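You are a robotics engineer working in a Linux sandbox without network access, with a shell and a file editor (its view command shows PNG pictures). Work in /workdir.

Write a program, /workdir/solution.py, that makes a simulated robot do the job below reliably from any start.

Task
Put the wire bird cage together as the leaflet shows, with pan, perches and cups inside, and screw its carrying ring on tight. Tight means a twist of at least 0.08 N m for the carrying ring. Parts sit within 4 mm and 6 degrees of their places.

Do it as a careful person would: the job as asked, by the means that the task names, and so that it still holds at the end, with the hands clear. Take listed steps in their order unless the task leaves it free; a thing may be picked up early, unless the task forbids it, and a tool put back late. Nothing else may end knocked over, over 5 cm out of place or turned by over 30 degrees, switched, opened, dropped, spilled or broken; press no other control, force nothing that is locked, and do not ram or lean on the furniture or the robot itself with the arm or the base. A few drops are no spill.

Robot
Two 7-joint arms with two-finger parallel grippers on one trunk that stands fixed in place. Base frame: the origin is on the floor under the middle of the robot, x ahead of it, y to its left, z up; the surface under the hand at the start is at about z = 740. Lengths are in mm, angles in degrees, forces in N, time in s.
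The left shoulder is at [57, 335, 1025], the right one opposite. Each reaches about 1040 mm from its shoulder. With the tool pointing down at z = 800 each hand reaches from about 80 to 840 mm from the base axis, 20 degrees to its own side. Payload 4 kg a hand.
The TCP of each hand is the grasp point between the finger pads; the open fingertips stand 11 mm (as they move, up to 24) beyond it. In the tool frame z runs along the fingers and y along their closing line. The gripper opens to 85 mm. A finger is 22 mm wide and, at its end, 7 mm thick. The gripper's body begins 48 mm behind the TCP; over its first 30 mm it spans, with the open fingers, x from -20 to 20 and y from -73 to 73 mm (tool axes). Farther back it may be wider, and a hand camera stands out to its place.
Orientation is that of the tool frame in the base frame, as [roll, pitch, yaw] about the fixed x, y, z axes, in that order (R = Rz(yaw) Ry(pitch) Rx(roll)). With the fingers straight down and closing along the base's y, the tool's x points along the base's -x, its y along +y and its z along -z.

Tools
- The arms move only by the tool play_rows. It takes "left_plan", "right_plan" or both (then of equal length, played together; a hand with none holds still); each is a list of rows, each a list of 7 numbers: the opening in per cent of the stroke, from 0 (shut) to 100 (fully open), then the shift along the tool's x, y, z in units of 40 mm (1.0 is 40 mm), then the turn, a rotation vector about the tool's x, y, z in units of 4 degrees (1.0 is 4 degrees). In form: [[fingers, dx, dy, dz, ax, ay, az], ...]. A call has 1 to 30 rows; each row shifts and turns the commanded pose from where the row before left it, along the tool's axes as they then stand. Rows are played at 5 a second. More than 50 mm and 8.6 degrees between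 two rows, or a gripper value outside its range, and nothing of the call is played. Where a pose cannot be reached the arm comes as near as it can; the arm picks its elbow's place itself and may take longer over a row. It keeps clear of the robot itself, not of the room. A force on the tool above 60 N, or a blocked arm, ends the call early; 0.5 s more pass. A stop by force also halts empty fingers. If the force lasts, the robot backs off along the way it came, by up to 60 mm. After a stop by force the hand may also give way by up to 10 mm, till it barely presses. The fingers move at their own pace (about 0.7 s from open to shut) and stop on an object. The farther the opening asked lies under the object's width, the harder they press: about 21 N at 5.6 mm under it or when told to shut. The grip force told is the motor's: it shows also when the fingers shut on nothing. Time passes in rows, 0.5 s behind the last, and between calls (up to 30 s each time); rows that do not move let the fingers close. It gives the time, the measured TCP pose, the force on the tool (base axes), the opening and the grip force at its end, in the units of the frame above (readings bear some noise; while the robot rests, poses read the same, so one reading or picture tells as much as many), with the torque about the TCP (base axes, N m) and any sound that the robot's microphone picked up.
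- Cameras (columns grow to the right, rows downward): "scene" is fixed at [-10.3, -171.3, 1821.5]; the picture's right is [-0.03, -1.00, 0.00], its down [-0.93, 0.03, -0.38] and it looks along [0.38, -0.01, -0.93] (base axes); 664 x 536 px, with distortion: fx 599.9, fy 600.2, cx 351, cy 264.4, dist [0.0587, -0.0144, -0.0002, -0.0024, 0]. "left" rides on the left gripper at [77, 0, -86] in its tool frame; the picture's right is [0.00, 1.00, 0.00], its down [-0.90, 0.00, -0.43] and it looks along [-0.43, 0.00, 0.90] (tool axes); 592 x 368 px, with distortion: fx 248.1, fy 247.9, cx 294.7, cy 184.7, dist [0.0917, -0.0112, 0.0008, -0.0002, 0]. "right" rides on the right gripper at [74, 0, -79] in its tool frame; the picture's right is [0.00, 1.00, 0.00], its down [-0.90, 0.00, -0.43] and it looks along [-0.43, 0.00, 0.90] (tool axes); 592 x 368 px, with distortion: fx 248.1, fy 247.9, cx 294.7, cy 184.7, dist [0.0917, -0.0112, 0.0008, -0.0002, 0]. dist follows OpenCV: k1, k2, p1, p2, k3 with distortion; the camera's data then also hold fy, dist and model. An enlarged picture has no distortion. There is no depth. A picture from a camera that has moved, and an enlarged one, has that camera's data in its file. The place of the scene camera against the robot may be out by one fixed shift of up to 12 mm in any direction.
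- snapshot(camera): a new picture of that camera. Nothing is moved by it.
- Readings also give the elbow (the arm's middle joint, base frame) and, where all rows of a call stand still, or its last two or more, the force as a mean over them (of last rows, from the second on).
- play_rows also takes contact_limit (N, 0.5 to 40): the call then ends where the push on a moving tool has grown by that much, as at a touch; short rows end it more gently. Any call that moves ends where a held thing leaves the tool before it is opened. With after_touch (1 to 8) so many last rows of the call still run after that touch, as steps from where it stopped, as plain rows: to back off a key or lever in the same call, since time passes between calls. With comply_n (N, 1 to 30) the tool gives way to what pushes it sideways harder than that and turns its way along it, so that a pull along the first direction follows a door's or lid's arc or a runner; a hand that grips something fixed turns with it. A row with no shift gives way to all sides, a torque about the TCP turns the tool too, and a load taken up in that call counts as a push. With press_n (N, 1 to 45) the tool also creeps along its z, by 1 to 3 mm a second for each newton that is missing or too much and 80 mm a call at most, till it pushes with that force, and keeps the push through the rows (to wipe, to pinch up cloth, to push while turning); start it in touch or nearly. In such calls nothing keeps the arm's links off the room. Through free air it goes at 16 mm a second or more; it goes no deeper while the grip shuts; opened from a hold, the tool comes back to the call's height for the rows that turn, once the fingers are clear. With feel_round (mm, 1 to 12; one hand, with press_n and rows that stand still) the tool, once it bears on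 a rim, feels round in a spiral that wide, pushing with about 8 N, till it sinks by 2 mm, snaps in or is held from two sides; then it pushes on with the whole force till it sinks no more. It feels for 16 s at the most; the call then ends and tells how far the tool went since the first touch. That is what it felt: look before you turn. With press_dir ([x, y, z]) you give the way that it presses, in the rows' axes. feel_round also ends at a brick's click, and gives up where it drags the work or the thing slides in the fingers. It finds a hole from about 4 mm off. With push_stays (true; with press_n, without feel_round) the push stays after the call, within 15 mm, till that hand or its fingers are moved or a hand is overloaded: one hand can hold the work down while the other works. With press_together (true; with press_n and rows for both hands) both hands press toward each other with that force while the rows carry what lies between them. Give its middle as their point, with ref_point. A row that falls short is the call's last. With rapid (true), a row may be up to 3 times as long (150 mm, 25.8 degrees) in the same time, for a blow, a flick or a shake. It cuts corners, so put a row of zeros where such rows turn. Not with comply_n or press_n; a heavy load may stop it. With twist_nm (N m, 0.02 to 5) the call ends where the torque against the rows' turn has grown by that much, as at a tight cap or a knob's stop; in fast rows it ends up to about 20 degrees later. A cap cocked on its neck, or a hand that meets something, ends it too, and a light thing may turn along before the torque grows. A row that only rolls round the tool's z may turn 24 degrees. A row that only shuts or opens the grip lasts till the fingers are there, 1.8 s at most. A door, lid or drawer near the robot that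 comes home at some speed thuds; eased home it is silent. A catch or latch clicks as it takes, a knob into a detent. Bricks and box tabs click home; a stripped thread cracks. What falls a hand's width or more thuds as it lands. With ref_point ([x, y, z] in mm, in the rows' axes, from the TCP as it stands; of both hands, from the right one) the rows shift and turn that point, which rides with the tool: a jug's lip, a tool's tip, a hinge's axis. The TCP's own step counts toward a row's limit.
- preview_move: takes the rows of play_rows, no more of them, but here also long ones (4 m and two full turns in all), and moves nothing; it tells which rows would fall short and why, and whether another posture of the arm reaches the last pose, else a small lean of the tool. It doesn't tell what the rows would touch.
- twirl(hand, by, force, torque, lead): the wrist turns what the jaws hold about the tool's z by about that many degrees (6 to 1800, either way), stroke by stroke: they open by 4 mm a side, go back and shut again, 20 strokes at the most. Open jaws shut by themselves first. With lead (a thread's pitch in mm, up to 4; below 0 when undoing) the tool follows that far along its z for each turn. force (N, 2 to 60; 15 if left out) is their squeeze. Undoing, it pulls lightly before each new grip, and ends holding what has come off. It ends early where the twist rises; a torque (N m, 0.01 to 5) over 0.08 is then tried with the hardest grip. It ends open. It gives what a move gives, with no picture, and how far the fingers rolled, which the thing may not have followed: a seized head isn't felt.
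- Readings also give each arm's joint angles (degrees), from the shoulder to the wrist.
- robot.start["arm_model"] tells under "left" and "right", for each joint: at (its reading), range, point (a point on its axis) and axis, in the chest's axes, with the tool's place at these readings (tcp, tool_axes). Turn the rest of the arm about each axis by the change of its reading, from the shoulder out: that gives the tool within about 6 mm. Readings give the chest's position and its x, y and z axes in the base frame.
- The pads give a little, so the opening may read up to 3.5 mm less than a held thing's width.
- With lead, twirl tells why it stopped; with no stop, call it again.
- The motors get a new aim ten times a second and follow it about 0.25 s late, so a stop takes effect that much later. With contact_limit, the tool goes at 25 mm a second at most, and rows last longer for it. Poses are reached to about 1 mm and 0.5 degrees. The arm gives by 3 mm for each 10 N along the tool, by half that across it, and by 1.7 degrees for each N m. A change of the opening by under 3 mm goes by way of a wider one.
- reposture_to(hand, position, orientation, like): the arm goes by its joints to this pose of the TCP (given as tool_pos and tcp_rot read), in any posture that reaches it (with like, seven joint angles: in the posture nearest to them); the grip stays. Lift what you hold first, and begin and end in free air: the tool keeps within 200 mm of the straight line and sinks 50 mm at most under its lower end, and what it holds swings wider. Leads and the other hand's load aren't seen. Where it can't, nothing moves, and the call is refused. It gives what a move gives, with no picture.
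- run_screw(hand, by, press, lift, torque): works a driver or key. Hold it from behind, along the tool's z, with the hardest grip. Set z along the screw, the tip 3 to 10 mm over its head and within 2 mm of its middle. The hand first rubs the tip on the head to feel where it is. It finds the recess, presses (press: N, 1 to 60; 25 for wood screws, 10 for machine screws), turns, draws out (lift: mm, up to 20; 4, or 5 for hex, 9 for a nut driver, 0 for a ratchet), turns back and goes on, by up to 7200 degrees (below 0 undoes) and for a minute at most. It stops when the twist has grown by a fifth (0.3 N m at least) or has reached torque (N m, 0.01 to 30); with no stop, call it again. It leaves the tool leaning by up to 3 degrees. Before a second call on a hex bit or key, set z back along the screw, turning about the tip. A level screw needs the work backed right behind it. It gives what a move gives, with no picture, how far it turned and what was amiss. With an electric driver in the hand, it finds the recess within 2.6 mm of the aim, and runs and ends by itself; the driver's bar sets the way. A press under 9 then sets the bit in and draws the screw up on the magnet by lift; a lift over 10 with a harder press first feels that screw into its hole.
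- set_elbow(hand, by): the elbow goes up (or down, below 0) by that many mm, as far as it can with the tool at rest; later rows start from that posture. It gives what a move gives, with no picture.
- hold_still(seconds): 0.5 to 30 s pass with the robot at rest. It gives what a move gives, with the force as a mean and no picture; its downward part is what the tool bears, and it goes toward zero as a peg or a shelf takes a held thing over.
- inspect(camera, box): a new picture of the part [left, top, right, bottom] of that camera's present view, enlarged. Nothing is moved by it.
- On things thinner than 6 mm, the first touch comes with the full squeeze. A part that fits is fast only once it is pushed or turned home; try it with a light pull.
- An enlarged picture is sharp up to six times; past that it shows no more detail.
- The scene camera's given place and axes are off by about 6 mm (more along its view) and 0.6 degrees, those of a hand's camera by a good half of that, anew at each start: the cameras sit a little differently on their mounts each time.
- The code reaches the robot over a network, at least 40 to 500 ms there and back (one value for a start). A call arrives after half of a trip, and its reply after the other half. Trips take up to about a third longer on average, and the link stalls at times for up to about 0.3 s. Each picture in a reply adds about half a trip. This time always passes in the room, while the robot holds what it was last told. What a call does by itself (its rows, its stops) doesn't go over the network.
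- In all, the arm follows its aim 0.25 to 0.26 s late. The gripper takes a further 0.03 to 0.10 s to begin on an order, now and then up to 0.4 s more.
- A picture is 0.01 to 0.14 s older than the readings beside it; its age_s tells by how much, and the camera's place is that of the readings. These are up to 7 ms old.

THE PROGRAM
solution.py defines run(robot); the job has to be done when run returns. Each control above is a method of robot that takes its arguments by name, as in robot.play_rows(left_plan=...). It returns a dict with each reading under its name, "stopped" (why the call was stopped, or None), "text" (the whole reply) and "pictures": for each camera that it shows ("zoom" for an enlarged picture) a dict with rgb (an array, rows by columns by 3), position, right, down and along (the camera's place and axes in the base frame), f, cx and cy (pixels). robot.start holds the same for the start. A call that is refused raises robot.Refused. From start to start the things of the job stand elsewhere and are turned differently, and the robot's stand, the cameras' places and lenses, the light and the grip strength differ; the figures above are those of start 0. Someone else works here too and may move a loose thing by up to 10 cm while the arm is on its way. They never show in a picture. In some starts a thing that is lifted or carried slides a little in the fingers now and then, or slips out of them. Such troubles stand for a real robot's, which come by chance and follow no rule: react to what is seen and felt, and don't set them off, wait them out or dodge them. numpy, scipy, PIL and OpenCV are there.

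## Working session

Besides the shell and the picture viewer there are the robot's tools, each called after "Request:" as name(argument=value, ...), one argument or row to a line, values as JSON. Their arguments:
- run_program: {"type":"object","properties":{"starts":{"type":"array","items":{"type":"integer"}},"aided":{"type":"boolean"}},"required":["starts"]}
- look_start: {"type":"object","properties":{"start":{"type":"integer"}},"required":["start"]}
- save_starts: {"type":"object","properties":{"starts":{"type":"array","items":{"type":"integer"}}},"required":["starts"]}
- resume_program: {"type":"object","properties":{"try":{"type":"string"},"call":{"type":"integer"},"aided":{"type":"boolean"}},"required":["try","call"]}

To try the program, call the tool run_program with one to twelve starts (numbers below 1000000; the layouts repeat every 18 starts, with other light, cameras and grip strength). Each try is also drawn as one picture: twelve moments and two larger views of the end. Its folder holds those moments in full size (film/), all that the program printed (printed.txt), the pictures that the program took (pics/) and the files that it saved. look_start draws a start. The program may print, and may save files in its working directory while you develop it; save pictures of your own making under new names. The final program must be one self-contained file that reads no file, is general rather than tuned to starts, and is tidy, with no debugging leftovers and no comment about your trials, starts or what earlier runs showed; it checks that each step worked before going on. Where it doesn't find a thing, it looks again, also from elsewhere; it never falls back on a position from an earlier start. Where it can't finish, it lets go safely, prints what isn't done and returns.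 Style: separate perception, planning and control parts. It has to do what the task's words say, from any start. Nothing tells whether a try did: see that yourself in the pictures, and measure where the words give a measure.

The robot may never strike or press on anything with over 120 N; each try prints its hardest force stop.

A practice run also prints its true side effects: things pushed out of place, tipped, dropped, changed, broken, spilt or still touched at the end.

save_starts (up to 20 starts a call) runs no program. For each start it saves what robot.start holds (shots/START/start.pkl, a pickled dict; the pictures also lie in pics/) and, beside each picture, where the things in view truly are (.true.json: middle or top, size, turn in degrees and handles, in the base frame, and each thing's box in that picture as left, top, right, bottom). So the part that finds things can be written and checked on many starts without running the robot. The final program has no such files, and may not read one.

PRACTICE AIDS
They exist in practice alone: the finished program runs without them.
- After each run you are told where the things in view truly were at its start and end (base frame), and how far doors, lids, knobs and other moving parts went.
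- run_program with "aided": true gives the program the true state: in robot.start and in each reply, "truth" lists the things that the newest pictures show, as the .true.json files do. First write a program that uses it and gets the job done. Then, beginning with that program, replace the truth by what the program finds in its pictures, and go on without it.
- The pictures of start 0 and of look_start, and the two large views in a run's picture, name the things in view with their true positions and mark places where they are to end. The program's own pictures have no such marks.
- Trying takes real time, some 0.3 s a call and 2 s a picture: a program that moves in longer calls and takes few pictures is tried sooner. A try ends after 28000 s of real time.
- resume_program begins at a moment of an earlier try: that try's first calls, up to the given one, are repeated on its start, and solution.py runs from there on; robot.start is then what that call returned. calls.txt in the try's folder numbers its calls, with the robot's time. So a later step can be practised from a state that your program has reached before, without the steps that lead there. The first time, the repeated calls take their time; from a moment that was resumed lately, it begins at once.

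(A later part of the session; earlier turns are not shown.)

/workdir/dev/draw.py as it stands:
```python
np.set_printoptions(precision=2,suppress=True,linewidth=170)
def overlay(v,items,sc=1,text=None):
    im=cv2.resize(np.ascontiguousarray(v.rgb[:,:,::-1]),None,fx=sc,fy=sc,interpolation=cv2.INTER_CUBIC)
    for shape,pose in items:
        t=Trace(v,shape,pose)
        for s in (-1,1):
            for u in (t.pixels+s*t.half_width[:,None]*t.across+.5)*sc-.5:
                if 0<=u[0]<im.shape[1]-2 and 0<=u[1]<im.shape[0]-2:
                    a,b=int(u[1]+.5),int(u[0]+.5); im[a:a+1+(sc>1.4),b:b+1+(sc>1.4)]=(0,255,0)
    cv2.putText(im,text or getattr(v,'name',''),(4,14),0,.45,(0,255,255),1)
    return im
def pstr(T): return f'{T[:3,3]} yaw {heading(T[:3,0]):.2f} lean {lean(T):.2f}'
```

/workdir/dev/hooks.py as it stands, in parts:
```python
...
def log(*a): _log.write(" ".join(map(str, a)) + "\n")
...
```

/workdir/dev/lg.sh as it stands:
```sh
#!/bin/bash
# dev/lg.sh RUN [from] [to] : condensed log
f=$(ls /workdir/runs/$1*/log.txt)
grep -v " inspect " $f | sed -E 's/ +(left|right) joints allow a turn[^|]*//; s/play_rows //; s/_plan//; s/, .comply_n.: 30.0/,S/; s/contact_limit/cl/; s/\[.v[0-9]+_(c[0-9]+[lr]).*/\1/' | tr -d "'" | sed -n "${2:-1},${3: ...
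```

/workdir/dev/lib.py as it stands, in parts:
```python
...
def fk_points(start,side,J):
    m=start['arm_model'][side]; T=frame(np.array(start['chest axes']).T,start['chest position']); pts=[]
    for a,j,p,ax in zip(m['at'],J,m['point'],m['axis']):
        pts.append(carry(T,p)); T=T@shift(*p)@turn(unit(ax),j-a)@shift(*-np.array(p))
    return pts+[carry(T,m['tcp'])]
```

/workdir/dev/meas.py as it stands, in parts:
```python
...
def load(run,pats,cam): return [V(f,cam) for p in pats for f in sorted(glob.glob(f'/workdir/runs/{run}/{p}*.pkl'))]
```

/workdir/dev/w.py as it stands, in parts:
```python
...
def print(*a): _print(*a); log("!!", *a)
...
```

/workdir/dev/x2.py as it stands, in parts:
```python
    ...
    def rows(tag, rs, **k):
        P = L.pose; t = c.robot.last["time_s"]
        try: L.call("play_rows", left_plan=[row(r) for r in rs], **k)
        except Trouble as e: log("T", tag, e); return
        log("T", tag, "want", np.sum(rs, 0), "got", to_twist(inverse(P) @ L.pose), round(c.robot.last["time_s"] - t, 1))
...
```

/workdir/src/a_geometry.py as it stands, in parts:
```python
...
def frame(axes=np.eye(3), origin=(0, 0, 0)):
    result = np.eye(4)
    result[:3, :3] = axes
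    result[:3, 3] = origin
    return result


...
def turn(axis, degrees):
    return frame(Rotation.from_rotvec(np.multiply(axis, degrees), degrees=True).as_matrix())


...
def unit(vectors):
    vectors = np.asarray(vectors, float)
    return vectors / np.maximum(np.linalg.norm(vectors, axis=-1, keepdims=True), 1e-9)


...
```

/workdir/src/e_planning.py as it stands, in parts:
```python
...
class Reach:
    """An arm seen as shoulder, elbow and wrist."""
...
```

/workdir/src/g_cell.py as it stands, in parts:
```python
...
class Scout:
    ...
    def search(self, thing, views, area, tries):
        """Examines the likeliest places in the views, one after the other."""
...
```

Request:
run_program(
  starts=[54,55,56,57,59,61,62,65],
)

```text
start 54: the program ran to its end; ended at 910 s after 341 calls; force stops 0; side effects: none; picture: runs/026_start54/film.png
truly, at the start (base frame, mm): cage base middle [468.0, -182.0, 818.0], turned -94.0 degrees; tin pan middle [327.0, -435.0, 758.0], turned -90.0 degrees; cage roof middle [534.0, -520.0, 791.0], turned -175.0 degrees; long cage wall middle [568.0, 143.0, 819.0], turned -98.0 degrees; long cage wall middle [499.0, 152.0, 819.0], turned -98.0 degrees; ringed cage wall middle [422.0, 163.0, 817.0], turned -98.0 degrees; cage door wall middle [327.0, 175.0, 819.0], turned -98.0 degrees; wooden perch middle [342.0, 65.0, 764.0], turned -98.0 degrees; blue feed cup middle [301.0, -643.0, 756.0], turned -180.0 degrees; wooden perch middle [336.0, 23.0, 764.0], turned -98.0 degrees; blue feed cup middle [285.0, -187.0, 756.0], turned -51.0 degrees; carrying ring middle [538.0, -713.0, 765.0], turned 26.0 degrees; parts board middle [431.0, 126.0, 755.0], turned -98.0 degrees; leaflet middle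 [738.0, -155.0, 873.0], turned -87.0 degrees; parts board middle [425.0, -470.0, 744.0], turned -90.0 degrees
truly, at the end (base frame, mm): cage base middle [470.0, -180.0, 818.0], turned -93.0 degrees; tin pan middle [467.0, -181.0, 763.0], turned -93.0 degrees; cage roof middle [470.0, -180.0, 930.0], turned -94.0 degrees; long cage wall middle [403.0, -177.0, 824.0], turned -93.0 degrees; long cage wall middle [536.0, -184.0, 824.0], turned 87.0 degrees; ringed cage wall middle [464.0, -260.0, 824.0], turned -3.0 degrees; cage door wall middle [476.0, -81.0, 824.0], turned 176.0 degrees; wooden perch middle [471.0, -141.0, 846.0], turned -93.0 degrees; blue feed cup middle [434.0, -255.0, 855.0], turned -156.0 degrees; wooden perch middle [469.0, -221.0, 846.0], turned -93.0 degrees; blue feed cup middle [494.0, -260.0, 855.0], turned -72.0 degrees; carrying ring middle [470.0, -180.0, 989.0], turned 116.0 degrees; parts board middle [425.0, -470.0, 744.0], turned -90.0 degrees

start 55: the program ran to its end; ended at 823 s after 369 calls; force stops 0; side effects: none; picture: runs/026_start55/film.png
truly, at the start (base frame, mm): cage base middle [532.0, -153.0, 818.0], turned -174.0 degrees; tin pan middle [377.0, -385.0, 758.0], turned -90.0 degrees; cage roof middle [550.0, -395.0, 791.0], turned -90.0 degrees; long cage wall middle [604.0, 208.0, 819.0], turned -95.0 degrees; long cage wall middle [534.0, 214.0, 819.0], turned -95.0 degrees; ringed cage wall middle [457.0, 222.0, 817.0], turned -95.0 degrees; cage door wall middle [361.0, 231.0, 819.0], turned -95.0 degrees; wooden perch middle [381.0, 121.0, 764.0], turned -95.0 degrees; blue feed cup middle [341.0, -618.0, 756.0], turned -104.0 degrees; wooden perch middle [377.0,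 78.0, 764.0], turned -95.0 degrees; blue feed cup middle [365.0, -529.0, 765.0], turned -165.0 degrees; carrying ring middle [651.0, -609.0, 765.0], turned 166.0 degrees; parts board middle [467.0, 185.0, 755.0], turned -95.0 degrees; leaflet middle [795.0, -148.0, 873.0], turned -89.0 degrees; parts board middle [475.0, -420.0, 744.0], turned -90.0 degrees
truly, at the end (base frame, mm): cage base middle [532.0, -153.0, 818.0], turned -174.0 degrees; tin pan middle [533.0, -149.0, 763.0], turned 6.0 degrees; cage roof middle [532.0, -153.0, 930.0], turned 6.0 degrees; long cage wall middle [539.0, -219.0, 824.0], turned 6.0 degrees; long cage wall middle [524.0, -88.0, 824.0], turned -174.0 degrees; ringed cage wall middle [612.0, -145.0, 824.0], turned 96.0 degrees; cage door wall middle [433.0, -164.0, 824.0], turned -84.0 degrees; wooden perch middle [571.0, -147.0, 846.0], turned -173.0 degrees; blue feed cup middle [606.0, -114.0, 855.0], turned -36.0 degrees; wooden perch middle [492.0, -158.0, 846.0], turned -173.0 degrees; blue feed cup middle [612.0, -174.0, 855.0], turned -114.0 degrees; carrying ring middle [532.0, -153.0, 989.0], turned -69.0 degrees; parts board middle [475.0, -420.0, 744.0], turned -90.0 degrees
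Setback: the pan does not sit in its place.
Setback: there is no free way for the right hand.

start 56: the program ran to its end; ended at 257 s after 84 calls; force stops 0; side effects: none; picture: runs/026_start56/film.png
truly, at the start (base frame, mm): cage base middle [449.0, -84.0, 818.0], turned -91.0 degrees; tin pan middle [342.0, -364.0, 758.0], turned -85.0 degrees; cage roof middle [575.0, -454.0, 789.0], turned 76.0 degrees; long cage wall middle [577.0, 297.0, 819.0], turned -88.0 degrees; long cage wall middle [507.0, 294.0, 819.0], turned -88.0 degrees; ringed cage wall middle [290.0, 5.0, 761.0], turned 85.0 degrees; cage door wall middle [334.0, 288.0, 819.0], turned -88.0 degrees; wooden perch middle [368.0, 182.0, 764.0], turned -88.0 degrees; blue feed cup middle [292.0, -159.0, 756.0], turned 20.0 degrees; wooden perch middle [369.0, 139.0, 764.0], turned -88.0 degrees; blue feed cup middle [391.0, -616.0, 756.0], turned 124.0 degrees; carrying ring middle [306.0, -546.0, 774.0], turned 23.0 degrees; parts board middle [445.0, 257.0, 755.0], turned -88.0 degrees; leaflet middle [764.0, -27.0, 873.0], turned -90.0 degrees
truly, at the end (base frame, mm): cage base middle [449.0, -84.0, 818.0], turned -91.0 degrees; tin pan middle [438.0, -85.0, 763.0], turned -91.0 degrees; cage roof middle [575.0, -454.0, 789.0], turned 76.0 degrees; long cage wall middle [577.0, 297.0, 819.0], turned -88.0 degrees; long cage wall middle [507.0, 294.0, 819.0], turned -88.0 degrees; ringed cage wall middle [290.0, 5.0, 761.0], turned 85.0 degrees; cage door wall middle [334.0, 288.0, 819.0], turned -88.0 degrees; wooden perch middle [368.0, 182.0, 764.0], turned -88.0 degrees; blue feed cup middle [292.0, -159.0, 756.0], turned 20.0 degrees; wooden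 perch middle [369.0, 139.0, 764.0], turned -88.0 degrees; blue feed cup middle [391.0, -616.0, 756.0], turned 124.0 degrees; carrying ring middle [306.0, -546.0, 774.0], turned 23.0 degrees; parts board middle [443.0, -390.0, 744.0], turned -85.0 degrees; parts board middle [445.0, 257.0, 755.0], turned -88.0 degrees
Setback: the right hand ended 86 mm and 5 degrees short: None.
Setback: the base is not where it was.
Setback: the right hand ended 116 mm and 10 degrees short: None.
Setback: the right hand ended 116 mm and 10 degrees short: None.
Setback: the right hand ended 116 mm and 10 degrees short: None.
Setback: the right hand ended 114 mm and 10 degrees short: None.
Setback: the right hand ended 113 mm and 10 degrees short: None.
Setback: the right hand ended 113 mm and 11 degrees short: None.
Setback: the right hand ended 113 mm and 11 degrees short: None.
Setback: the right hand ended 112 mm and 11 degrees short: None.
Giving up because the right hand ended 112 mm and 11 degrees short: None. Not fitted: door wall, ringed wall, long wall, long wall, perch, perch, roof, cup, cup, carrying ring.

start 57: the program ran to its end; ended at 973 s after 433 calls; force stops 0; side effects: none; picture: runs/026_start57/film.png
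truly, at the start (base frame, mm): cage base middle [395.0, -168.0, 818.0], turned -164.0 degrees; tin pan middle [351.0, -469.0, 758.0], turned -93.0 degrees; cage roof middle [567.0, -619.0, 789.0], turned 61.0 degrees; long cage wall middle [563.0, 176.0, 819.0], turned -89.0 degrees; long cage wall middle [493.0, 175.0, 819.0], turned -89.0 degrees; ringed cage wall middle [415.0, 174.0, 817.0], turned -89.0 degrees; cage door wall middle [319.0, 172.0, 819.0], turned -89.0 degrees; wooden perch middle [351.0, 66.0, 764.0], turned -89.0 degrees; blue feed cup middle [298.0, -640.0, 765.0], turned 13.0 degrees; wooden perch middle [352.0, 23.0, 764.0], turned -89.0 degrees; blue feed cup middle [380.0, -673.0, 756.0], turned 34.0 degrees; carrying ring middle [226.0, -453.0, 765.0], turned -89.0 degrees; parts board middle [430.0, 139.0, 755.0], turned -89.0 degrees; leaflet middle [754.0, -180.0, 873.0], turned -95.0 degrees
truly, at the end (base frame, mm): cage base middle [395.0, -169.0, 818.0], turned -164.0 degrees; tin pan middle [397.0, -176.0, 763.0], turned 16.0 degrees; cage roof middle [394.0, -169.0, 930.0], turned -164.0 degrees; long cage wall middle [413.0, -233.0, 824.0], turned 16.0 degrees; long cage wall middle [376.0, -106.0, 824.0], turned -164.0 degrees; ringed cage wall middle [318.0, -192.0, 824.0], turned -74.0 degrees; cage door wall middle [491.0, -142.0, 824.0], turned 106.0 degrees; wooden perch middle [433.0, -158.0, 846.0], turned -164.0 degrees; blue feed cup middle [313.0, -162.0, 855.0], turned 105.0 degrees; wooden perch middle [356.0, -180.0, 846.0], turned -164.0 degrees; blue feed cup middle [330.0, -220.0, 855.0], turned 105.0 degrees; carrying ring middle [394.0, -169.0, 989.0], turned -60.0 degrees; parts board middle [447.0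, -509.0, 744.0], turned -93.0 degrees
Setback: the perch does not go in.
Setback: the perch does not go in.
Setback: the perch does not go in.

start 59: the program ran to its end; ended at 554 s after 214 calls; force stops 0; side effects: none; picture: runs/026_start59/film.png
truly, at the start (base frame, mm): cage base middle [579.0, -27.0, 818.0], turned 179.0 degrees; tin pan middle [419.0, -378.0, 758.0], turned -86.0 degrees; cage roof middle [592.0, -376.0, 791.0], turned -86.0 degrees; long cage wall middle [652.0, 283.0, 819.0], turned -87.0 degrees; long cage wall middle [582.0, 280.0, 819.0], turned -87.0 degrees; ringed cage wall middle [504.0, 276.0, 817.0], turned -87.0 degrees; cage door wall middle [408.0, 271.0, 819.0], turned -87.0 degrees; wooden perch middle [444.0, 165.0, 764.0], turned -87.0 degrees; blue feed cup middle [518.0, -616.0, 756.0], turned -161.0 degrees; wooden perch middle [446.0, 122.0, 764.0], turned -87.0 degrees; blue feed cup middle [699.0, -592.0, 756.0], turned 70.0 degrees; carrying ring middle [545.0, -548.0, 774.0], turned -105.0 degrees; parts board middle [520.0, 241.0, 755.0], turned -87.0 degrees
truly, at the end (base frame, mm): cage base middle [578.0, -27.0, 818.0], turned 179.0 degrees; tin pan middle [579.0, -26.0, 763.0], turned -1.0 degrees; cage roof middle [592.0, -376.0, 791.0], turned -86.0 degrees; long cage wall middle [577.0, -92.0, 824.0], turned -1.0 degrees; long cage wall middle [580.0, 40.0, 824.0], turned 179.0 degrees; ringed cage wall middle [498.0, -25.0, 824.0], turned -91.0 degrees; cage door wall middle [678.0, -28.0, 824.0], turned 89.0 degrees; wooden perch middle [538.0, -26.0, 846.0], turned 178.0 degrees; blue feed cup middle [518.0, -616.0, 756.0], turned -161.0 degrees; wooden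 perch middle [446.0, 122.0, 764.0], turned -87.0 degrees; blue feed cup middle [699.0, -592.0, 756.0], turned 70.0 degrees; carrying ring middle [545.0, -548.0, 774.0], turned -105.0 degrees; parts board middle [519.0, -406.0, 744.0], turned -86.0 degrees; parts board middle [520.0, 241.0, 755.0], turned -87.0 degrees
Setback: the right hand ended 77 mm and 63 degrees short: None.
Setback: the left hand ended 52 mm and 32 degrees short: None.
Setback: no hand can take the perch to its place.
Setback: no hand can take the perch to its place.
Setback: no hand can take the perch to its place.
Setback: no hand can take the perch to its place.
Setback: no hand can take the perch to its place.
Setback: no hand can take the perch to its place.
Setback: no hand can take the perch to its place.
Setback: no hand can take the perch to its place.
Setback: no hand can take the perch to its place.
Giving up because no hand can take the perch to its place. Not fitted: perch, roof, cup, cup, carrying ring.

start 61: the program ran to its end; ended at 803 s after 447 calls; force stops 0; side effects: none; picture: runs/026_start61/film.png
truly, at the start (base frame, mm): cage base middle [380.0, -169.0, 818.0], turned -163.0 degrees; tin pan middle [351.0, -429.0, 758.0], turned -90.0 degrees; cage roof middle [524.0, -440.0, 791.0], turned -90.0 degrees; long cage wall middle [576.0, 152.0, 819.0], turned -95.0 degrees; long cage wall middle [506.0, 158.0, 819.0], turned -95.0 degrees; ringed cage wall middle [428.0, 165.0, 817.0], turned -95.0 degrees; cage door wall middle [333.0, 173.0, 819.0], turned -95.0 degrees; wooden perch middle [354.0, 64.0, 764.0], turned -95.0 degrees; blue feed cup middle [380.0, -574.0, 765.0], turned -91.0 degrees; wooden perch middle [350.0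, 21.0, 764.0], turned -95.0 degrees; blue feed cup middle [442.0, -687.0, 756.0], turned 127.0 degrees; carrying ring middle [435.0, -647.0, 756.0], turned 28.0 degrees; parts board middle [440.0, 129.0, 755.0], turned -95.0 degrees; leaflet middle [769.0, -205.0, 873.0], turned -89.0 degrees; parts board middle [449.0, -464.0, 744.0], turned -90.0 degrees
truly, at the end (base frame, mm): cage base middle [361.0, -234.0, 818.0], turned 180.0 degrees; tin pan middle [362.0, -236.0, 763.0], turned 0.0 degrees; cage roof middle [523.0, -442.0, 791.0], turned -90.0 degrees; long cage wall middle [360.0, -300.0, 824.0], turned 0.0 degrees; long cage wall middle [361.0, -167.0, 824.0], turned 180.0 degrees; ringed cage wall middle [441.0, -234.0, 824.0], turned 90.0 degrees; cage door wall middle [261.0, -234.0, 824.0], turned -90.0 degrees; wooden perch middle [401.0, -234.0, 846.0], turned 180.0 degrees; blue feed cup middle [380.0, -577.0, 765.0], turned -91.0 degrees; wooden perch middle [350.0, 22.0, 764.0], turned -95.0 degrees; blue feed cup middle [442.0, -687.0, 756.0], turned 127.0 degrees; carrying ring middle [435.0, -647.0, 756.0], turned 28.0 degrees; parts board middle [448.0, -467.0, 744.0], turned -90.0 degrees
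Setback: the base is not where it was.
Setback: the right hand ended 66 mm and 26 degrees short: None.
Setback: the perch does not go in.
Setback: the perch does not go in.
Setback: the perch does not go in.
Setback: the perch does not go in.
Setback: the perch does not go in.
Setback: there is no free way for the left hand.
Setback: the perch does not go in.
Setback: the perch does not go in.
Setback: the perch does not go in.
Setback: the perch does not go in.
Giving up because the perch does not go in. Not fitted: perch, roof, cup, cup, carrying ring.

start 62: the program ran to its end; ended at 893 s after 381 calls; force stops 0; side effects: none; picture: runs/026_start62/film.png
truly, at the start (base frame, mm): cage base middle [463.0, -165.0, 818.0], turned 169.0 degrees; tin pan middle [346.0, -440.0, 758.0], turned -93.0 degrees; cage roof middle [518.0, -460.0, 791.0], turned -93.0 degrees; long cage wall middle [550.0, 177.0, 819.0], turned -82.0 degrees; long cage wall middle [481.0, 168.0, 819.0], turned -82.0 degrees; ringed cage wall middle [404.0, 158.0, 817.0], turned -82.0 degrees; cage door wall middle [309.0, 145.0, 819.0], turned -82.0 degrees; wooden perch middle [353.0, 43.0, 764.0], turned -82.0 degrees; blue feed cup middle [245.0, -566.0, 756.0], turned -23.0 degrees; wooden perch middle [358.0, 1.0, 764.0], turned -82.0 degrees; blue feed cup middle [387.0, -648.0, 756.0], turned 55.0 degrees; carrying ring middle [436.0, -706.0, 765.0], turned 39.0 degrees; parts board middle [423.0, 125.0, 755.0], turned -82.0 degrees; leaflet middle [770.0, -184.0, 873.0], turned -94.0 degrees; parts board middle [442.0, -481.0, 744.0], turned -93.0 degrees
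truly, at the end (base frame, mm): cage base middle [465.0, -165.0, 818.0], turned 169.0 degrees; tin pan middle [465.0, -166.0, 763.0], turned -10.0 degrees; cage roof middle [464.0, -165.0, 930.0], turned -11.0 degrees; long cage wall middle [453.0, -230.0, 824.0], turned -11.0 degrees; long cage wall middle [477.0, -100.0, 824.0], turned 169.0 degrees; ringed cage wall middle [386.0, -150.0, 824.0], turned -101.0 degrees; cage door wall middle [563.0, -183.0, 824.0], turned 79.0 degrees; wooden perch middle [505.0, -171.0, 846.0], turned 169.0 degrees; blue feed cup middle [383.0, -180.0, 855.0], turned 154.0 degrees; wooden perch middle [426.0, -156.0, 846.0], turned 169.0 degrees; blue feed cup middle [395.0, -121.0, 855.0], turned 111.0 degrees; carrying ring middle [464.0, -165.0, 989.0], turned -72.0 degrees; parts board middle [442.0, -481.0, 744.0], turned -93.0 degrees
Setback: the right hand ended 423 mm and 116 degrees short: None.
Setback: the roof has slipped out of the fingers.
Setback: the right hand ended 94 mm and 19 degrees short: None.
Setback: the right hand ended 132 mm and 158 degrees short: None.

start 65: the program ran to its end; ended at 898 s after 385 calls; force stops 0; side effects: none; picture: runs/026_start65/film.png
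truly, at the start (base frame, mm): cage base middle [481.0, -165.0, 818.0], turned 32.0 degrees; tin pan middle [439.0, -465.0, 758.0], turned -84.0 degrees; cage roof middle [612.0, -457.0, 791.0], turned -84.0 degrees; long cage wall middle [660.0, 167.0, 819.0], turned -90.0 degrees; long cage wall middle [590.0, 166.0, 819.0], turned -90.0 degrees; ringed cage wall middle [512.0, 166.0, 817.0], turned -90.0 degrees; cage door wall middle [416.0, 165.0, 819.0], turned -90.0 degrees; wooden perch middle [447.0, 58.0, 764.0], turned -90.0 degrees; blue feed cup middle [659.0, -605.0, 765.0], turned -141.0 degrees; wooden perch middle [447.0, 15.0, 764.0], turned -90.0 degrees; blue feed cup middle [446.0, -642.0, 765.0], turned -160.0 degrees; carrying ring middle [384.0, -700.0, 748.0], turned -171.0 degrees; parts board middle [527.0, 131.0, 755.0], turned -90.0 degrees
truly, at the end (base frame, mm): cage base middle [480.0, -164.0, 818.0], turned 32.0 degrees; tin pan middle [481.0, -164.0, 763.0], turned -148.0 degrees; cage roof middle [482.0, -164.0, 930.0], turned 32.0 degrees; long cage wall middle [515.0, -220.0, 824.0], turned 32.0 degrees; long cage wall middle [446.0, -108.0, 824.0], turned -148.0 degrees; ringed cage wall middle [412.0, -207.0, 824.0], turned -58.0 degrees; cage door wall middle [565.0, -111.0, 824.0], turned 122.0 degrees; wooden perch middle [446.0, -184.0, 846.0], turned -148.0 degrees; blue feed cup middle [399.0, -179.0, 855.0], turned -51.0 degrees; wooden perch middle [514.0, -142.0, 846.0], turned -148.0 degrees; blue feed cup middle [431.0, -230.0, 855.0], turned -103.0 degrees; carrying ring middle [482.0, -164.0, 989.0], turned -73.0 degrees; parts board middle [540.0, -489.0, 744.0], turned -84.0 degrees
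Setback: the carrying ring has slipped out of the fingers.
```

```bash
cd /workdir; ls runs/026_start57 runs/026_start57/film; for s in 54 55 56 57 59 61 62 65; do echo "== $s"; grep -E "^## (landed|check|felt|stuck)|^!!|^## DONE" runs/026_start$s/log.txt | head -5 | cut -c1-150; done
```

```text
runs/026_start57:
calls.txt
film
film.png
fits
log.txt
pics
printed.txt
solution.py
views

runs/026_start57/film:
00_0s.png
01_55s.png
02_130s.png
03_169s.png
04_216s.png
05_274s.png
06_344s.png
07_429s.png
08_536s.png
09_663s.png
10_822s.png
11_973s.png
== 54
## landed [-0.44  0.1   1.72  0.13 -0.42 -0.32] [0.  0.3 2.2]
## check pan 0.94 [ 0.69 -1.93 -0.77 -0.48 -0.5  -0.32]
## DONE call 67 t 221.5 real 547
## landed [0.62 0.66 0.72 0.22 0.09 0.01] [0.3 1.5 2.1]
## check long wall 0.88 [ 0.26  0.19  0.2  -0.1  -0.07 -0.06]
== 55
## landed [ 0.4  -0.03 -0.37  0.19 -0.05 -0.11] [-0.3 -1.4  3.3]
## check pan 0.91 [-3.23 -0.39  5.06  1.36 -1.36  1.81]
## check pan 0.87 [ 0.28 -4.99  0.61 -0.33 -0.19  0.28]
!! Setback: the pan does not sit in its place.
!! Setback: there is no free way for the right hand.
== 56
## landed [ 0.17  0.62 -0.8   0.36  0.11  0.19] [ 0.  -0.8  4.1]
## check pan 0.97 [-0.39 -5.71 -1.96  1.06 -0.14 -0.19]
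!! Setback: the right hand ended 86 mm and 5 degrees short: None.
!! Setback: the base is not where it was.
!! Setback: the right hand ended 116 mm and 10 degrees short: None.
== 57
## landed [ 0.25  0.44  0.07 -0.27 -0.13  0.23] [-1.  -0.5  3.4]
## check pan 0.95 [ 2.37 -4.6   2.14 -0.16 -0.26  0.18]
## check pan 0.65 [ 0.64 -0.63  0.52  0.63 -0.16 -0.29]
## DONE call 71 t 198.7 real 541
## landed [-0.63  0.59 -0.13  0.17 -0.14  0.09] [0.2 0.9 3.7]
== 59
## landed [-1.2  -0.16 -0.75 -0.12  0.05  0.2 ] [-0.3 -0.6  1.2]
## check pan 0.99 [-1.1  -0.28 -0.08  0.46  0.06  0.33]
## DONE call 81 t 270.9 real 680
## landed [ 0.54 -0.39 -0.12 -0.23  0.34 -0.04] [1.5 0.4 2.6]
## check long wall 0.98 [ 0.63 -0.39  0.59 -0.41 -0.21  0.19]
== 61
## landed [ 0.23 -0.05 -0.75 -0.06  0.14  0.11] [-0.3  0.3  0.1]
## check pan 0.95 [ 0.86 -1.1  -0.05  0.14  0.03 -0.15]
## DONE call 62 t 168.5 real 506
## landed [-0.37  0.24  0.1  -0.12  0.02  0.03] [0.5 0.2 4.1]
## check long wall 0.91 [ 0.11 -0.37  0.52 -0.31 -0.19  0.17]
== 62
## landed [ 0.64  0.09  0.49  0.14  0.09 -0.  ] [-1.8 -1.3  4.1]
## check pan 0.88 [-2.47  1.44  3.39  0.24 -0.06  0.9 ]
## DONE call 67 t 201.2 real 562
## landed [ 0.1   0.08  0.35  0.08 -0.2   0.17] [0.2 0.5 3.4]
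## check long wall 0.9 [ 0.2  -0.22  0.08  0.16 -0.05 -0.1 ]
== 65
## landed [ 0.72 -0.45  0.79 -0.22  0.06 -0.18] [-0.7 -1.3  3.2]
## check pan 0.98 [ 0.15 -1.17 -1.07 -0.22  0.15 -0.3 ]
## DONE call 66 t 187.8 real 534
## landed [ 0.09  0.34  0.53 -0.12 -0.01  0.04] [0.1 1.2 4. ]
## check long wall 0.98 [ 0.27 -0.08  1.09 -0.48 -0.12  0.02]
```

```bash
cd /workdir && n=$(grep -v " inspect " runs/026_start57/log.txt | grep -n ">> pick" | head -1 | cut -d: -f1); W=190 dev/lg.sh 026_start57 $n $((n+42))
```

```text
>> pick cpu 99
41 140.2 {right: 7}  r [409.4, -450.6, 837.1] [180.0, -0.8, -92.7] F[-0.1, -1.2, 0.1] M[0.01, 0.03, -0.01] gap 28.5 J[20, 35, 56, 120, -40, 46, -33]
  fit 48 PAN q=0.99 n=186 [ 350.4  -469.09  750.41] yaw -93.02 lean 0.29 moved [-0.22  2.03  2.45  0.07  0.44 -0.23] c42r
43 142.5 {right: 4,S}  r [410.2, -451.8, 806.9] [-179.8, 0.2, -93.2] F[-1.0, -0.7, 0.0] M[-0.03, -0.01, 0.0] gap 28.5 J[16, 38, 50, 121, -46, 42, -28]
44 144.5 {right: 5,S, cl: 4}  r [410.9, -452.3, 778.2] [-179.8, 0.2, -93.2] F[0.6, -0.8, 0.1] M[0.0, 0.01, 0.02] gap 28.5 J[12, 41, 46, 122, -51, 38, -24]
45 146.0 {right: 1}  r [411.2, -452.3, 778.6] [-179.7, 0.2, -93.1] F[0.6, -1.0, 0.6] M[0.02, 0.02, 0.03] gap 2.6 J[12, 41, 46, 122, -51, 38, -24]
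46 147.9 {right: 5,S}  r [411.0, -452.5, 824.0] [-179.6, 0.2, -93.1] F[-0.4, 0.9, -1.4] M[0.02, -0.08, 0.02] gap 2.6 J[17, 36, 52, 120, -42, 44, -31]
>> set_in cpu 100
47 155.4 {right: 23}  r [357.9, -116.9, 948.1] [-179.7, 0.0, 15.8] F[0.1, 0.4, -1.1] M[0.07, 0.09, 0.0] gap 2.6 J[58, 15, 28, 110, -9, 57, -10]
48 160.2 {left: 17}  l [445.3, -2.8, 926.1] [-179.5, 29.9, 72.4] F[0.8, 1.0, -0.5] M[-0.04, 0.0, 0.01] gap 85.0 J[16, 32, -11, 95, -30, 54, -79]
  fit 49 PAN q=0.98 n=81 [ 393.66 -168.86  919.19] yaw 15.80 lean 0.66 moved [ 0.08  0.38 -0.89  0.4   0.26 -0.09] c49l
  fit 50 BASE q=0.90 n=600 [ 395.66 -167.25  741.09] yaw 16.24 lean 0.06 moved [ 0.91  0.16 -0.48 -0.09  0.31  0.14] c49l
50 162.4 {right: 2,S}  r [359.5, -115.4, 932.6] [179.7, -0.1, 16.3] F[0.9, 0.3, -1.0] M[0.07, 0.05, 0.0] gap 2.6 J[57, 17, 28, 111, -9, 54, -9]
51 168.8 {right: 23,S, cl: 3}  r [360.2, -115.8, 796.8] [179.7, -0.1, 16.3] F[-0.3, 0.1, 0.0] M[0.1, 0.08, -0.04] gap 2.6 J[49, 32, 19, 121, -19, 30, 0]
54 172.9 {left: 7}  l [532.5, -62.8, 924.4] [-179.2, 29.8, 36.2] F[-0.2, -0.2, 0.2] M[0.01, 0.0, -0.05] gap 85.0 J[23, 60, -12, 39, -16, 94, -66]
  fit 51 PAN q=0.99 n=577 [ 396.27 -164.49  768.52] yaw 16.84 lean 0.75 moved [ 0.67  2.86  0.37 -0.52 -0.41  0.54] c52l
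  fit 52 BASE q=0.95 n=1622 [ 395.75 -166.57  741.01] yaw 16.20 lean 0.31 moved [ 0.28  0.62 -0.08  0.28 -0.11 -0.04] c52l
57 177.0 {right: 1,S}  r [359.9, -117.8, 797.9] [-179.6, 0.6, 15.8] F[0.1, 0.9, -0.9] M[0.08, 0.04, -0.01] gap 2.6 J[48, 32, 18, 120, -20, 31, 1]
58 178.0 {right: 1,S}  r [361.1, -118.5, 795.9] [-179.7, 0.6, 15.9] F[0.6, -0.5, -1.6] M[0.04, 0.06, -0.03] gap 2.6 J[48, 32, 18, 120, -20, 30, 1]
59 179.1 {right: 1,S}  r [359.9, -118.0, 796.7] [-179.6, 0.6, 15.9] F[0.0, 0.4, -1.2] M[0.03, 0.06, 0.02] gap 2.6 J[48, 32, 18, 121, -20, 30, 1]
>> lower cpu 106
60 180.4 {right: 2,S, cl: 3}  r [360.2, -117.3, 785.5] [-179.7, 0.5, 15.9] F[-0.2, 0.2, -0.2] M[0.01, 0.01, 0.0] gap 2.6 J[47, 34, 17, 121, -21, 28, 2]
61 182.4 {right: 6, press_n: 4, press_dir: [0.008726535498373935, 0.00523576446196101, 0.9999482158335474]}  r [360.4, -117.4, 783.7] [-179.8, 0.3, 15.9] F[-1.0, -0.5, 3.4] M[0.09, -0.31, 0.
## landed [ 0.25  0.44  0.07 -0.27 -0.13  0.23] [-1.  -0.5  3.4]
62 183.6 {right: 1}  r [360.2, -117.5, 782.0] [-179.5, 0.7, 15.9] F[-0.9, -0.6, 1.6] M[-0.01, -0.05, -0.02] gap 23.0 J[46, 34, 16, 121, -21, 28, 2]
63 186.4 {right: 10,S}  r [361.4, -117.6, 957.0] [-179.4, 0.6, 15.9] F[0.4, 0.4, 0.2] M[-0.02, 0.02, 0.0] gap 23.0 J[54, 15, 24, 108, -8, 59, -10]
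>> check cpu 106
  fit 53 BASE q=0.81 n=600 [ 395.92 -168.12  741.21] yaw 16.25 lean 0.04 moved [-0.27 -1.54  0.2  -0.31  0.01  0.05] c64l
  fit 54 PAN q=0.95 n=110 [ 399.46 -171.87  757.36] yaw 16.43 lean 0.35 moved [ 2.37 -4.6   2.14 -0.16 -0.26  0.18] c64l
## check pan 0.95 [ 2.37 -4.6   2.14 -0.16 -0.26  0.18]
65 191.8 {left: 16}  l [399.2, 470.8, 1094.4] [179.9, -0.1, 36.0] F[0.0, 0.5, 0.2] M[0.0, 0.0, 0.0] gap 85.0 J[-19, 7, 4, 90, -1, 83, -13]
66 193.9 {right: 6}  r [488.0, -149.4, 999.0] [-179.8, 6.7, 11.7] F[-0.1, -0.5, 0.1] M[-0.01, 0.0, -0.02] gap 85.4 J[37, 29, 25, 79, -13, 81, 0]
69 198.7 {right: 12}  r [406.1, -73.7, 1007.3] [179.8, 6.7, 84.0] F[0.6, 0.6, 0.1] M[0.0, 0.01, -0.02] gap 85.4 J[46, 22, 9, 87, 2, 76, 46]
  fit 55 BASE q=0.83 n=1200 [ 395.04 -168.18  741.82] yaw 15.98 lean 0.06 moved [-0.85  0.19  0.61 -0.01  0.1  -0.27] c68r
  fit 56 PAN q=0.65 n=500 [ 395.84 -168.6   756.34] yaw 15.69 lean 0.62 moved [ 0.64 -0.63  0.52  0.63 -0.16 -0.29] c67r
## check pan 0.65 [ 0.64 -0.63  0.52  0.63 -0.16 -0.29]
## DONE call 71 t 198.7 real 541
>> choose  cpu 108
## plan long wall left grip 0 cost 0.46 from [483.07 174.26 749.67] yaw -88.91 lean 4.39 to [ 0. 70. 14.] yaw 180.00 lean 0.00
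>> pick cpu 108
72 204.0 {left: 10}  l [442.8, 172.4, 956.6] [-175.4, 0.1, 91.1] F[-0.6, 0.1, -1.0] M[0.01, -0.02, 0.02] gap 27.5 J[40, 23, 27, 97, -13, 67, -100]
  fit 57 LONG_WALL q=0.81 n=600 [484.16 175.1  751.79] yaw -89.00 lean 4.35 moved [-0.82  0.93  2.2   0.03  0.1  -0.09] c73l
74 207.0 {left: 6,S}  l [497.6, 175.4, 922.9] [-175.9, 0.0, 91.0] F[0.6, 0.5, 0.0] M[0.0, 0.07, -0.02] gap 27.5 J[35, 32, 26, 90, -16, 66, -96]
```

```bash
cd /workdir && for s in 54 55 57 59 61 62 65; do grep -E "^## check" runs/026_start$s/log.txt | sed "s/^## check/$s/" ; done | grep -v pan | sed -E 's/(long|ringed|door) wall/wall/; s/carrying ring/ring/' | tr -d '[]' | awk '{k=$2; n[k]++; if(!(k in q)||$3<q[k])q[k]=$3; for(i=4;i<=9;i++){v=$i<0?-$i:$i; if(v>m[k,i])m[k,i]=v}} END{for(k in n){printf "%s n=%d minq=%.2f max:",k,n[k],q[k]; for(i=4;i<=9;i++)printf " %.2f",m[k,i]; print ""}}'; grep -h "^## landed" runs/026_start5[45]/log.txt | cut -c1-70 | head -0; for s in 56 59 61 62; do echo == $s; grep -v " inspect " runs/026_start$s/log.txt | grep -B1 "ended .* short" | grep -v "^--" | grep -v "^!!" | sed -E 's/play_rows //; s/ F\[.*gap/ gap/; s/ +(left|right) joints allow a turn[^|]*//' | cut -c1-420 | head -3; done
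```

```text
ring n=5 minq=0.94 max: 1.05 0.50 1.30 0.98 2.27 1.23
perch n=12 minq=0.89 max: 0.41 3.40 2.02 1.58 0.45 0.02
cup n=10 minq=0.70 max: 0.89 0.94 3.91 2.02 2.13 0.29
wall n=28 minq=0.63 max: 1.32 1.36 1.46 0.48 0.55 0.42
roof n=5 minq=0.76 max: 1.02 3.37 1.48 0.42 0.27 0.60
== 56
73 240.3 {'right_plan': 6}  r [489.8, -58.5, 976.2] [-179.3, 2.6, 86.8] gap 85.3 J[175, -58, 91, 78, 58, 98, 12]  right hand out of reach, approached as far as the arm can: row 3 (row 3: joint 1 at its end (1 is at the shoulder); short by 15.0 mm and 1.0 degrees) |
75 242.2 {'right_plan': 6}  r [490.1, -57.1, 977.2] [-179.8, 2.3, 86.8] gap 85.3 J[175, -58, 91, 78, 59, 97, 12]  right hand out of reach, approached as far as the arm can: row 1 (row 1: joint 1 at its end (1 is at the shoulder); short by 6.0 mm and 1.0 degrees) |
76 243.6 {'right_plan': 6}  r [490.0, -57.4, 977.0] [-179.8, 2.3, 86.8] gap 85.3 J[175, -58, 91, 78, 59, 97, 12]  right hand out of reach, approached as far as the arm can: row 1 (row 1: joint 1 at its end (1 is at the shoulder); short by 6.0 mm and 1.0 degrees) |
== 59
112 333.5 {'right_plan': 18}  r [439.5, -405.3, 1080.8] [175.4, 2.4, -134.4] gap 85.3 J[123, -62, 57, 88, 54, 117, 175]  right hand out of reach, approached as far as the arm can: row 10 (row 10: joint 6, 7 at its end (1 is at the shoulder); short by 9.0 mm and 8.0 degrees) |
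188 496.4 {'left_plan': 18}  l [426.4, 426.9, 1079.8] [-178.2, -3.2, -123.1] gap 22.7 J[39, 38, 103, 90, -39, 101, -175]  left hand out of reach, approached as far as the arm can: row 13 (row 13: the arm would meet the other arm; short by 3.0 mm and 2.0 degrees) |
== 61
153 354.2 {'right_plan': 1}  r [455.4, -177.6, 1099.4] [-176.0, -10.0, -116.8] gap 2.8 J[-11, 48, -97, 73, 54, 117, 175]
== 62
242 583.3 {'right_plan': 13}  r [360.2, -296.6, 977.7] [153.0, 2.2, 87.6] gap 37.3 J[54, 76, 158, 138, -53, 117, -176]  right hand out of reach, approached as far as the arm can: row 1 (row 1: joint 6, 7 at its end (1 is at the shoulder); short by 17.0 mm and 6.0 degrees) |
321 729.3 {'right_plan': 20}  r [459.1, -258.1, 1025.0] [-180.0, -0.1, 128.5] gap 4.1 J[54, 66, 123, 95, -59, 118, -176]  right hand out of reach, approached as far as the arm can: row 14 (row 14: joint 6, 7 at its end (1 is at the shoulder); short by 31.0 mm and 6.0 degrees) |
323 735.5 {'right_plan': 19}  r [441.7, -293.7, 1021.0] [-179.4, 0.2, -92.3] gap 4.1 J[63, 31, 90, 100, -32, 81, -61]
```

```bash
cd /workdir && cat > dev/js.sh <<'PYEOF'
#!/bin/bash
# dev/js.sh RUN side from to : poses and joints of one arm between two call numbers
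grep -v " inspect " /workdir/runs/$1*/log.txt | awk -v a=$3 -v b=$4 '/^[0-9]+ /{c=$1} c>=a && c<=b' | grep -E "^(>>|!!|## plan)|  $2 \[" | sed -E "s/play_rows //; s/ F\[.*gap/ gap/; s/ +(left|right) joints allow a turn[^|]*//; s/\{'(left|right)_plan': ([0-9]+)[^}]*\}/n\2/; s/\.[0-9]([],])/\1/g; s/hand out of reach, approached as far as the arm can//; s/\(1 is at the shoulder\)//" | cut -c1-${W:-170}
PYEOF
chmod +x dev/js.sh; dev/js.sh 026_start56 r 1 73; python3 -c "
import pickle; s=pickle.load(open('shots/0/start.pkl','rb')); print(s['arm_model']['right']['range'], s['arm_model']['right']['axis'][0], s['arm_model']['right']['point'][:2])"
```

```text
7 16.6 n25  r [420, -140, 1091] [179, -0, 0] gap 85.3 J[45, 13, 23, 84, -5, 84, -22]
9 19.3 n7  r [488, -139, 1091] [-179, -32, -0] gap 85.3 J[55, 3, 20, 105, 23, 47, -47]
11 23.1 n12  r [489, -561, 1090] [-179, -33, 0] gap 85.3 J[72, -20, 97, 102, 5, 46, 27]
13 25.7 n7  r [419, -560, 1091] [-179, -0, -0] gap 85.3 J[102, -24, 115, 81, 22, 88, 14]
>> take_stock cpu 27
>> search ringed wall    cpu 65
>> examine ringed wall  cpu 108
>> search cup    cpu 116
>> examine cup  cpu 121
33 114.6 n7  r [442, -642, 906] [179, 6, -23] gap 85.3 J[114, -44, 134, 83, 32, 74, -8]
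35 118.8 n12  r [381, -675, 906] [179, 6, -95] gap 85.3 J[107, -36, 148, 90, 15, 64, -58]
>> search cup    cpu 125
>> examine cup  cpu 130
37 131.1 n13  r [350, -229, 959] [179, 6, -47] gap 85.3 J[141, -13, 121, 117, 6, 60, -70]
40 141.2 n21  r [312, -103, 909] [179, 6, 72] gap 85.3 J[173, -38, 104, 114, 41, 69, -15]
>> search carrying ring    cpu 135
>> examine carrying ring  cpu 140
42 156.6 n23  r [335, -599, 928] [179, 6, -60] gap 85.3 J[92, -34, 120, 103, 28, 68, -42]
44 160.6 n12  r [263, -588, 928] [-180, 6, -132] gap 85.3 J[81, -17, 133, 118, 7, 52, -83]
>> choose  cpu 145
## plan pan right grip 0 cost 1.67 from [ 340.81 -363.64  749.51] yaw 95.24 lean 0.43 to [ 0.  0. 14.] yaw 180.00 lean 0.00
>> pick cpu 145
46 171.1 n30  r [401, -379, 839] [-179, 0, 93] gap 27.7 J[120, -54, 98, 124, 62, 65, 39]
47 172.0 n1  r [402, -378, 837] [-179, 0, 95] gap 27.7 J[120, -55, 98, 124, 62, 66, 40]
49 174.2 n4  r [403, -379, 805] [-179, -0, 95] gap 27.7 J[122, -58, 103, 125, 68, 63, 37]
50 176.1 n5  r [403, -380, 777] [-179, -0, 95] gap 27.7 J[124, -61, 107, 126, 73, 61, 34]
51 177.5 n1  r [403, -380, 777] [-179, 0, 95] gap 3.1 J[124, -61, 107, 126, 73, 61, 34]
52 179.3 n5  r [403, -380, 822] [-179, 0, 95] gap 3.1 J[121, -56, 100, 124, 65, 64, 39]
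>> set_in cpu 145
53 184.7 n14  r [507, -105, 948] [179, 0, 88] gap 3.1 J[168, -49, 106, 86, 48, 81, 25]
56 191.1 n2  r [506, -103, 930] [-179, 0, 88] gap 3.1 J[168, -51, 107, 86, 49, 80, 24]
57 197.4 n23  r [507, -103, 794] [-179, -0, 88] gap 3.1 J[170, -62, 115, 95, 60, 66, 16]
64 217.2 n1  r [505, -108, 795] [-179, 0, 88] gap 3.1 J[170, -62, 115, 95, 60, 66, 17]
65 218.2 n1  r [505, -108, 795] [-179, 0, 89] gap 3.1 J[170, -62, 115, 95, 60, 66, 17]
>> lower cpu 156
66 219.5 n2  r [506, -108, 783] [-179, 0, 89] gap 3.1 J[170, -63, 116, 95, 62, 65, 17]
67 221.5 n6  r [506, -108, 782] [-179, 0, 89] gap 3.1 J[170, -63, 116, 96, 62, 65, 16]
68 222.7 n1  r [506, -108, 781] [-179, 0, 89] gap 22.7 J[170, -63, 116, 96, 62, 64, 16]
69 225.5 n10  r [506, -108, 957] [-179, 0, 89] gap 22.7 J[167, -50, 103, 84, 48, 84, 26]
>> check cpu 156
73 240.3 n6  r [489, -58, 976] [-179, 2, 86] gap 85.3 J[175, -58, 91, 78, 58, 98, 12]  right : row 3 (row 3: joint 1 at its end ; short by 15.0 mm and 1.0 degrees) |
!! Setback: the right hand ended 86 mm and 5 degrees short: None.
>> recover cpu 157
>> check cpu 157
!! Setback: the base is not where it was.
>> recover cpu 157
>> find base cpu 157
[[-175.0, 175.0], [-126.0, 126.0], [-175.0, 175.0], [2.0, 145.0], [-175.0, 175.0], [-117.0, 117.0], [-175.0, 175.0]] [0.0, 0.0, 1.0] [[60.0, -330.0, -128.4], [58.7, -335.2, 0.0]]
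```

```bash
cd /workdir && cat > dev/sw.py <<'PYEOF'
# posture statistics from logs
from lib import *
import re
st=pickle.load(open('/workdir/shots/0/start.pkl','rb')); ch=frame(np.array(st['chest axes']).T,st['chest position'])
for f in sorted(glob.glob(f'/workdir/runs/{sys.argv[1]}*/log.txt')):
    out=[]
    for side in ('left','right'):
        R=Reach(st['arm_model'][side],ch); rows=[]
        for l in open(f):
            m=re.search(r'^(\d+) .*  %s \[.* J\[([^\]]*)\]'%side[0],l)
            if m:
                J=[float(x) for x in m[2].split(',')]; p=fk_points(st,side,J); line=unit(p[5]-p[1]); up=unit(Z-line*line[2]); e=p[3]-p[1]
                rows.append((int(m[1]),J[1],np.degrees(np.arctan2(e@np.cross(line,up),e@up)),J[6]))
        r=np.array(rows); fl=r[1:,0][np.diff(r[:,1]<0)].astype(int)
        out.append(f"{side[0]}: flips {list(map(int,fl))} swivel {np.percentile(abs(r[:,2]),[50,90,100]).round()} J7>170 {list(map(int,r[abs(r[:,3])>170,0]))[:6]}")
    print(f.split('/')[-2][4:],*out)
PYEOF
cd dev; python3 sw.py 026; cd ..; dev/js.sh 026_start62 r 232 243; dev/js.sh 026_start61 r 149 154;  dev/js.sh 026_start59 l 183 189
```

```text
start54 l: flips [5, 15, 22, 52, 100] swivel [30. 51. 67.] J7>170 [] r: flips [76, 81] swivel [13. 66. 70.] J7>170 []
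start55 l: flips [5, 15, 72, 73] swivel [13. 55. 84.] J7>170 [] r: flips [] swivel [17. 56. 61.] J7>170 []
start56 l: flips [5, 15, 71, 72] swivel [ 9. 20. 27.] J7>170 [] r: flips [11] swivel [54. 71. 72.] J7>170 []
start57 l: flips [5, 15, 344, 432] swivel [15. 24. 47.] J7>170 [] r: flips [80, 85, 168, 173] swivel [15. 42. 69.] J7>170 []
start59 l: flips [5, 15] swivel [17. 31. 59.] J7>170 [188, 189] r: flips [11, 148, 159, 160] swivel [ 27.  70. 110.] J7>170 [112, 115]
start61 l: flips [5, 15] swivel [24. 40. 61.] J7>170 [] r: flips [71, 76] swivel [13. 46. 71.] J7>170 [152, 153]
start62 l: flips [5, 15] swivel [16. 45. 52.] J7>170 [] r: flips [82, 99, 101, 142] swivel [ 35.  70. 133.] J7>170 [241, 242, 321, 322]
start65 l: flips [5, 15, 128, 129] swivel [13. 37. 41.] J7>170 [262, 320, 384] r: flips [] swivel [13. 62. 68.] J7>170 []
234 551.8 n22  r [227, -585, 833] [165, 7, 177] gap 56.4 J[-20, 51, 79, 124, -56, 78, -51]
236 553.7 n4  r [234, -576, 804] [165, 5, 176] gap 56.4 J[-19, 55, 76, 125, -60, 75, -52]
237 555.4 n5  r [238, -569, 776] [165, 5, 176] gap 56.4 J[-19, 58, 73, 127, -65, 73, -50]
238 556.6 n1  r [238, -569, 777] [165, 5, 176] gap 37.3 J[-19, 58, 73, 127, -65, 73, -50]
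239 558.2 n5  r [237, -569, 822] [166, 5, 176] gap 37.3 J[-16, 52, 78, 126, -58, 75, -54]
>> put_down  cpu 181
241 582.5 n30  r [363, -297, 978] [153, 3, 88] gap 37.3 J[55, 76, 158, 138, -54, 118, -175]  right : row 19 (row 19: joint 6, 7 at its end ; short by 12.0 mm and 4.0 degr
242 583.3 n13  r [360, -296, 977] [153, 2, 87] gap 37.3 J[54, 76, 158, 138, -53, 117, -176]  right : row 1 (row 1: joint 6, 7 at its end ; short by 17.0 mm and 6.0 degree
!! Setback: the right hand ended 423 mm and 116 degrees short: None.
>> recover cpu 197
>> put_down  cpu 197
149 344.1 n5  r [415, 163, 893] [-173, -15, 83] gap 27.6 J[16, 66, -80, 74, 59, 72, -2]
150 345.2 n1  r [415, 163, 893] [-173, -15, 83] gap 2.8 J[16, 66, -80, 74, 59, 72, -3]
151 346.8 n5  r [415, 163, 938] [-173, -14, 83] gap 2.8 J[17, 63, -81, 70, 56, 76, -1]
>> set_in cpu 144
152 353.4 n30  r [454, -178, 1105] [-176, -10, -116] gap 2.8 J[-11, 48, -97, 72, 54, 118, 175]  right : row 22 (row 22: joint 6, 7 at its end ; short by 10.0 mm and 4.0 d
153 354.2 n1  r [455, -177, 1099] [-176, -10, -116] gap 2.8 J[-11, 48, -97, 73, 54, 117, 175]
!! Setback: the right hand ended 66 mm and 26 degrees short: None.
>> recover cpu 146
>> set_in cpu 146
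183 481.5 n6  l [678, -21, 898] [-179, -42, -91] gap 3.0 J[0, 61, -34, 56, -14, 57, 84]
184 482.9 n1  l [678, -21, 898] [180, -42, -91] gap 22.7 J[0, 61, -34, 56, -14, 57, 83]
185 484.5 n5  l [678, -21, 957] [-179, -42, -91] gap 22.7 J[1, 58, -34, 52, -14, 63, 80]
>> check cpu 224
>> choose  cpu 225
## plan perch right grip 0 cost 2.33 from [443.91 164.35 763.87] yaw 93.14 lean 89.62 to [-40.   0. 105.] yaw 0.00 lean 90.00
>> pick cpu 225
187 492.8 n30  l [503, 290, 1042] [-168, 10, 137] gap 22.7 J[10, 20, 24, 85, -24, 80, -119]
188 496.4 n18  l [426, 426, 1079] [-178, -3, -123] gap 22.7 J[39, 38, 103, 90, -39, 101, -175]  left : row 13 (row 13: the arm would meet the other arm; short by 3.0 mm a
!! Setback: the left hand ended 52 mm and 32 degrees short: None.
>> recover cpu 225
189 497.4 n1  l [426, 426, 1079] [-178, -3, -123] gap 28.1 J[39, 38, 103, 90, -39, 101, -175]
```

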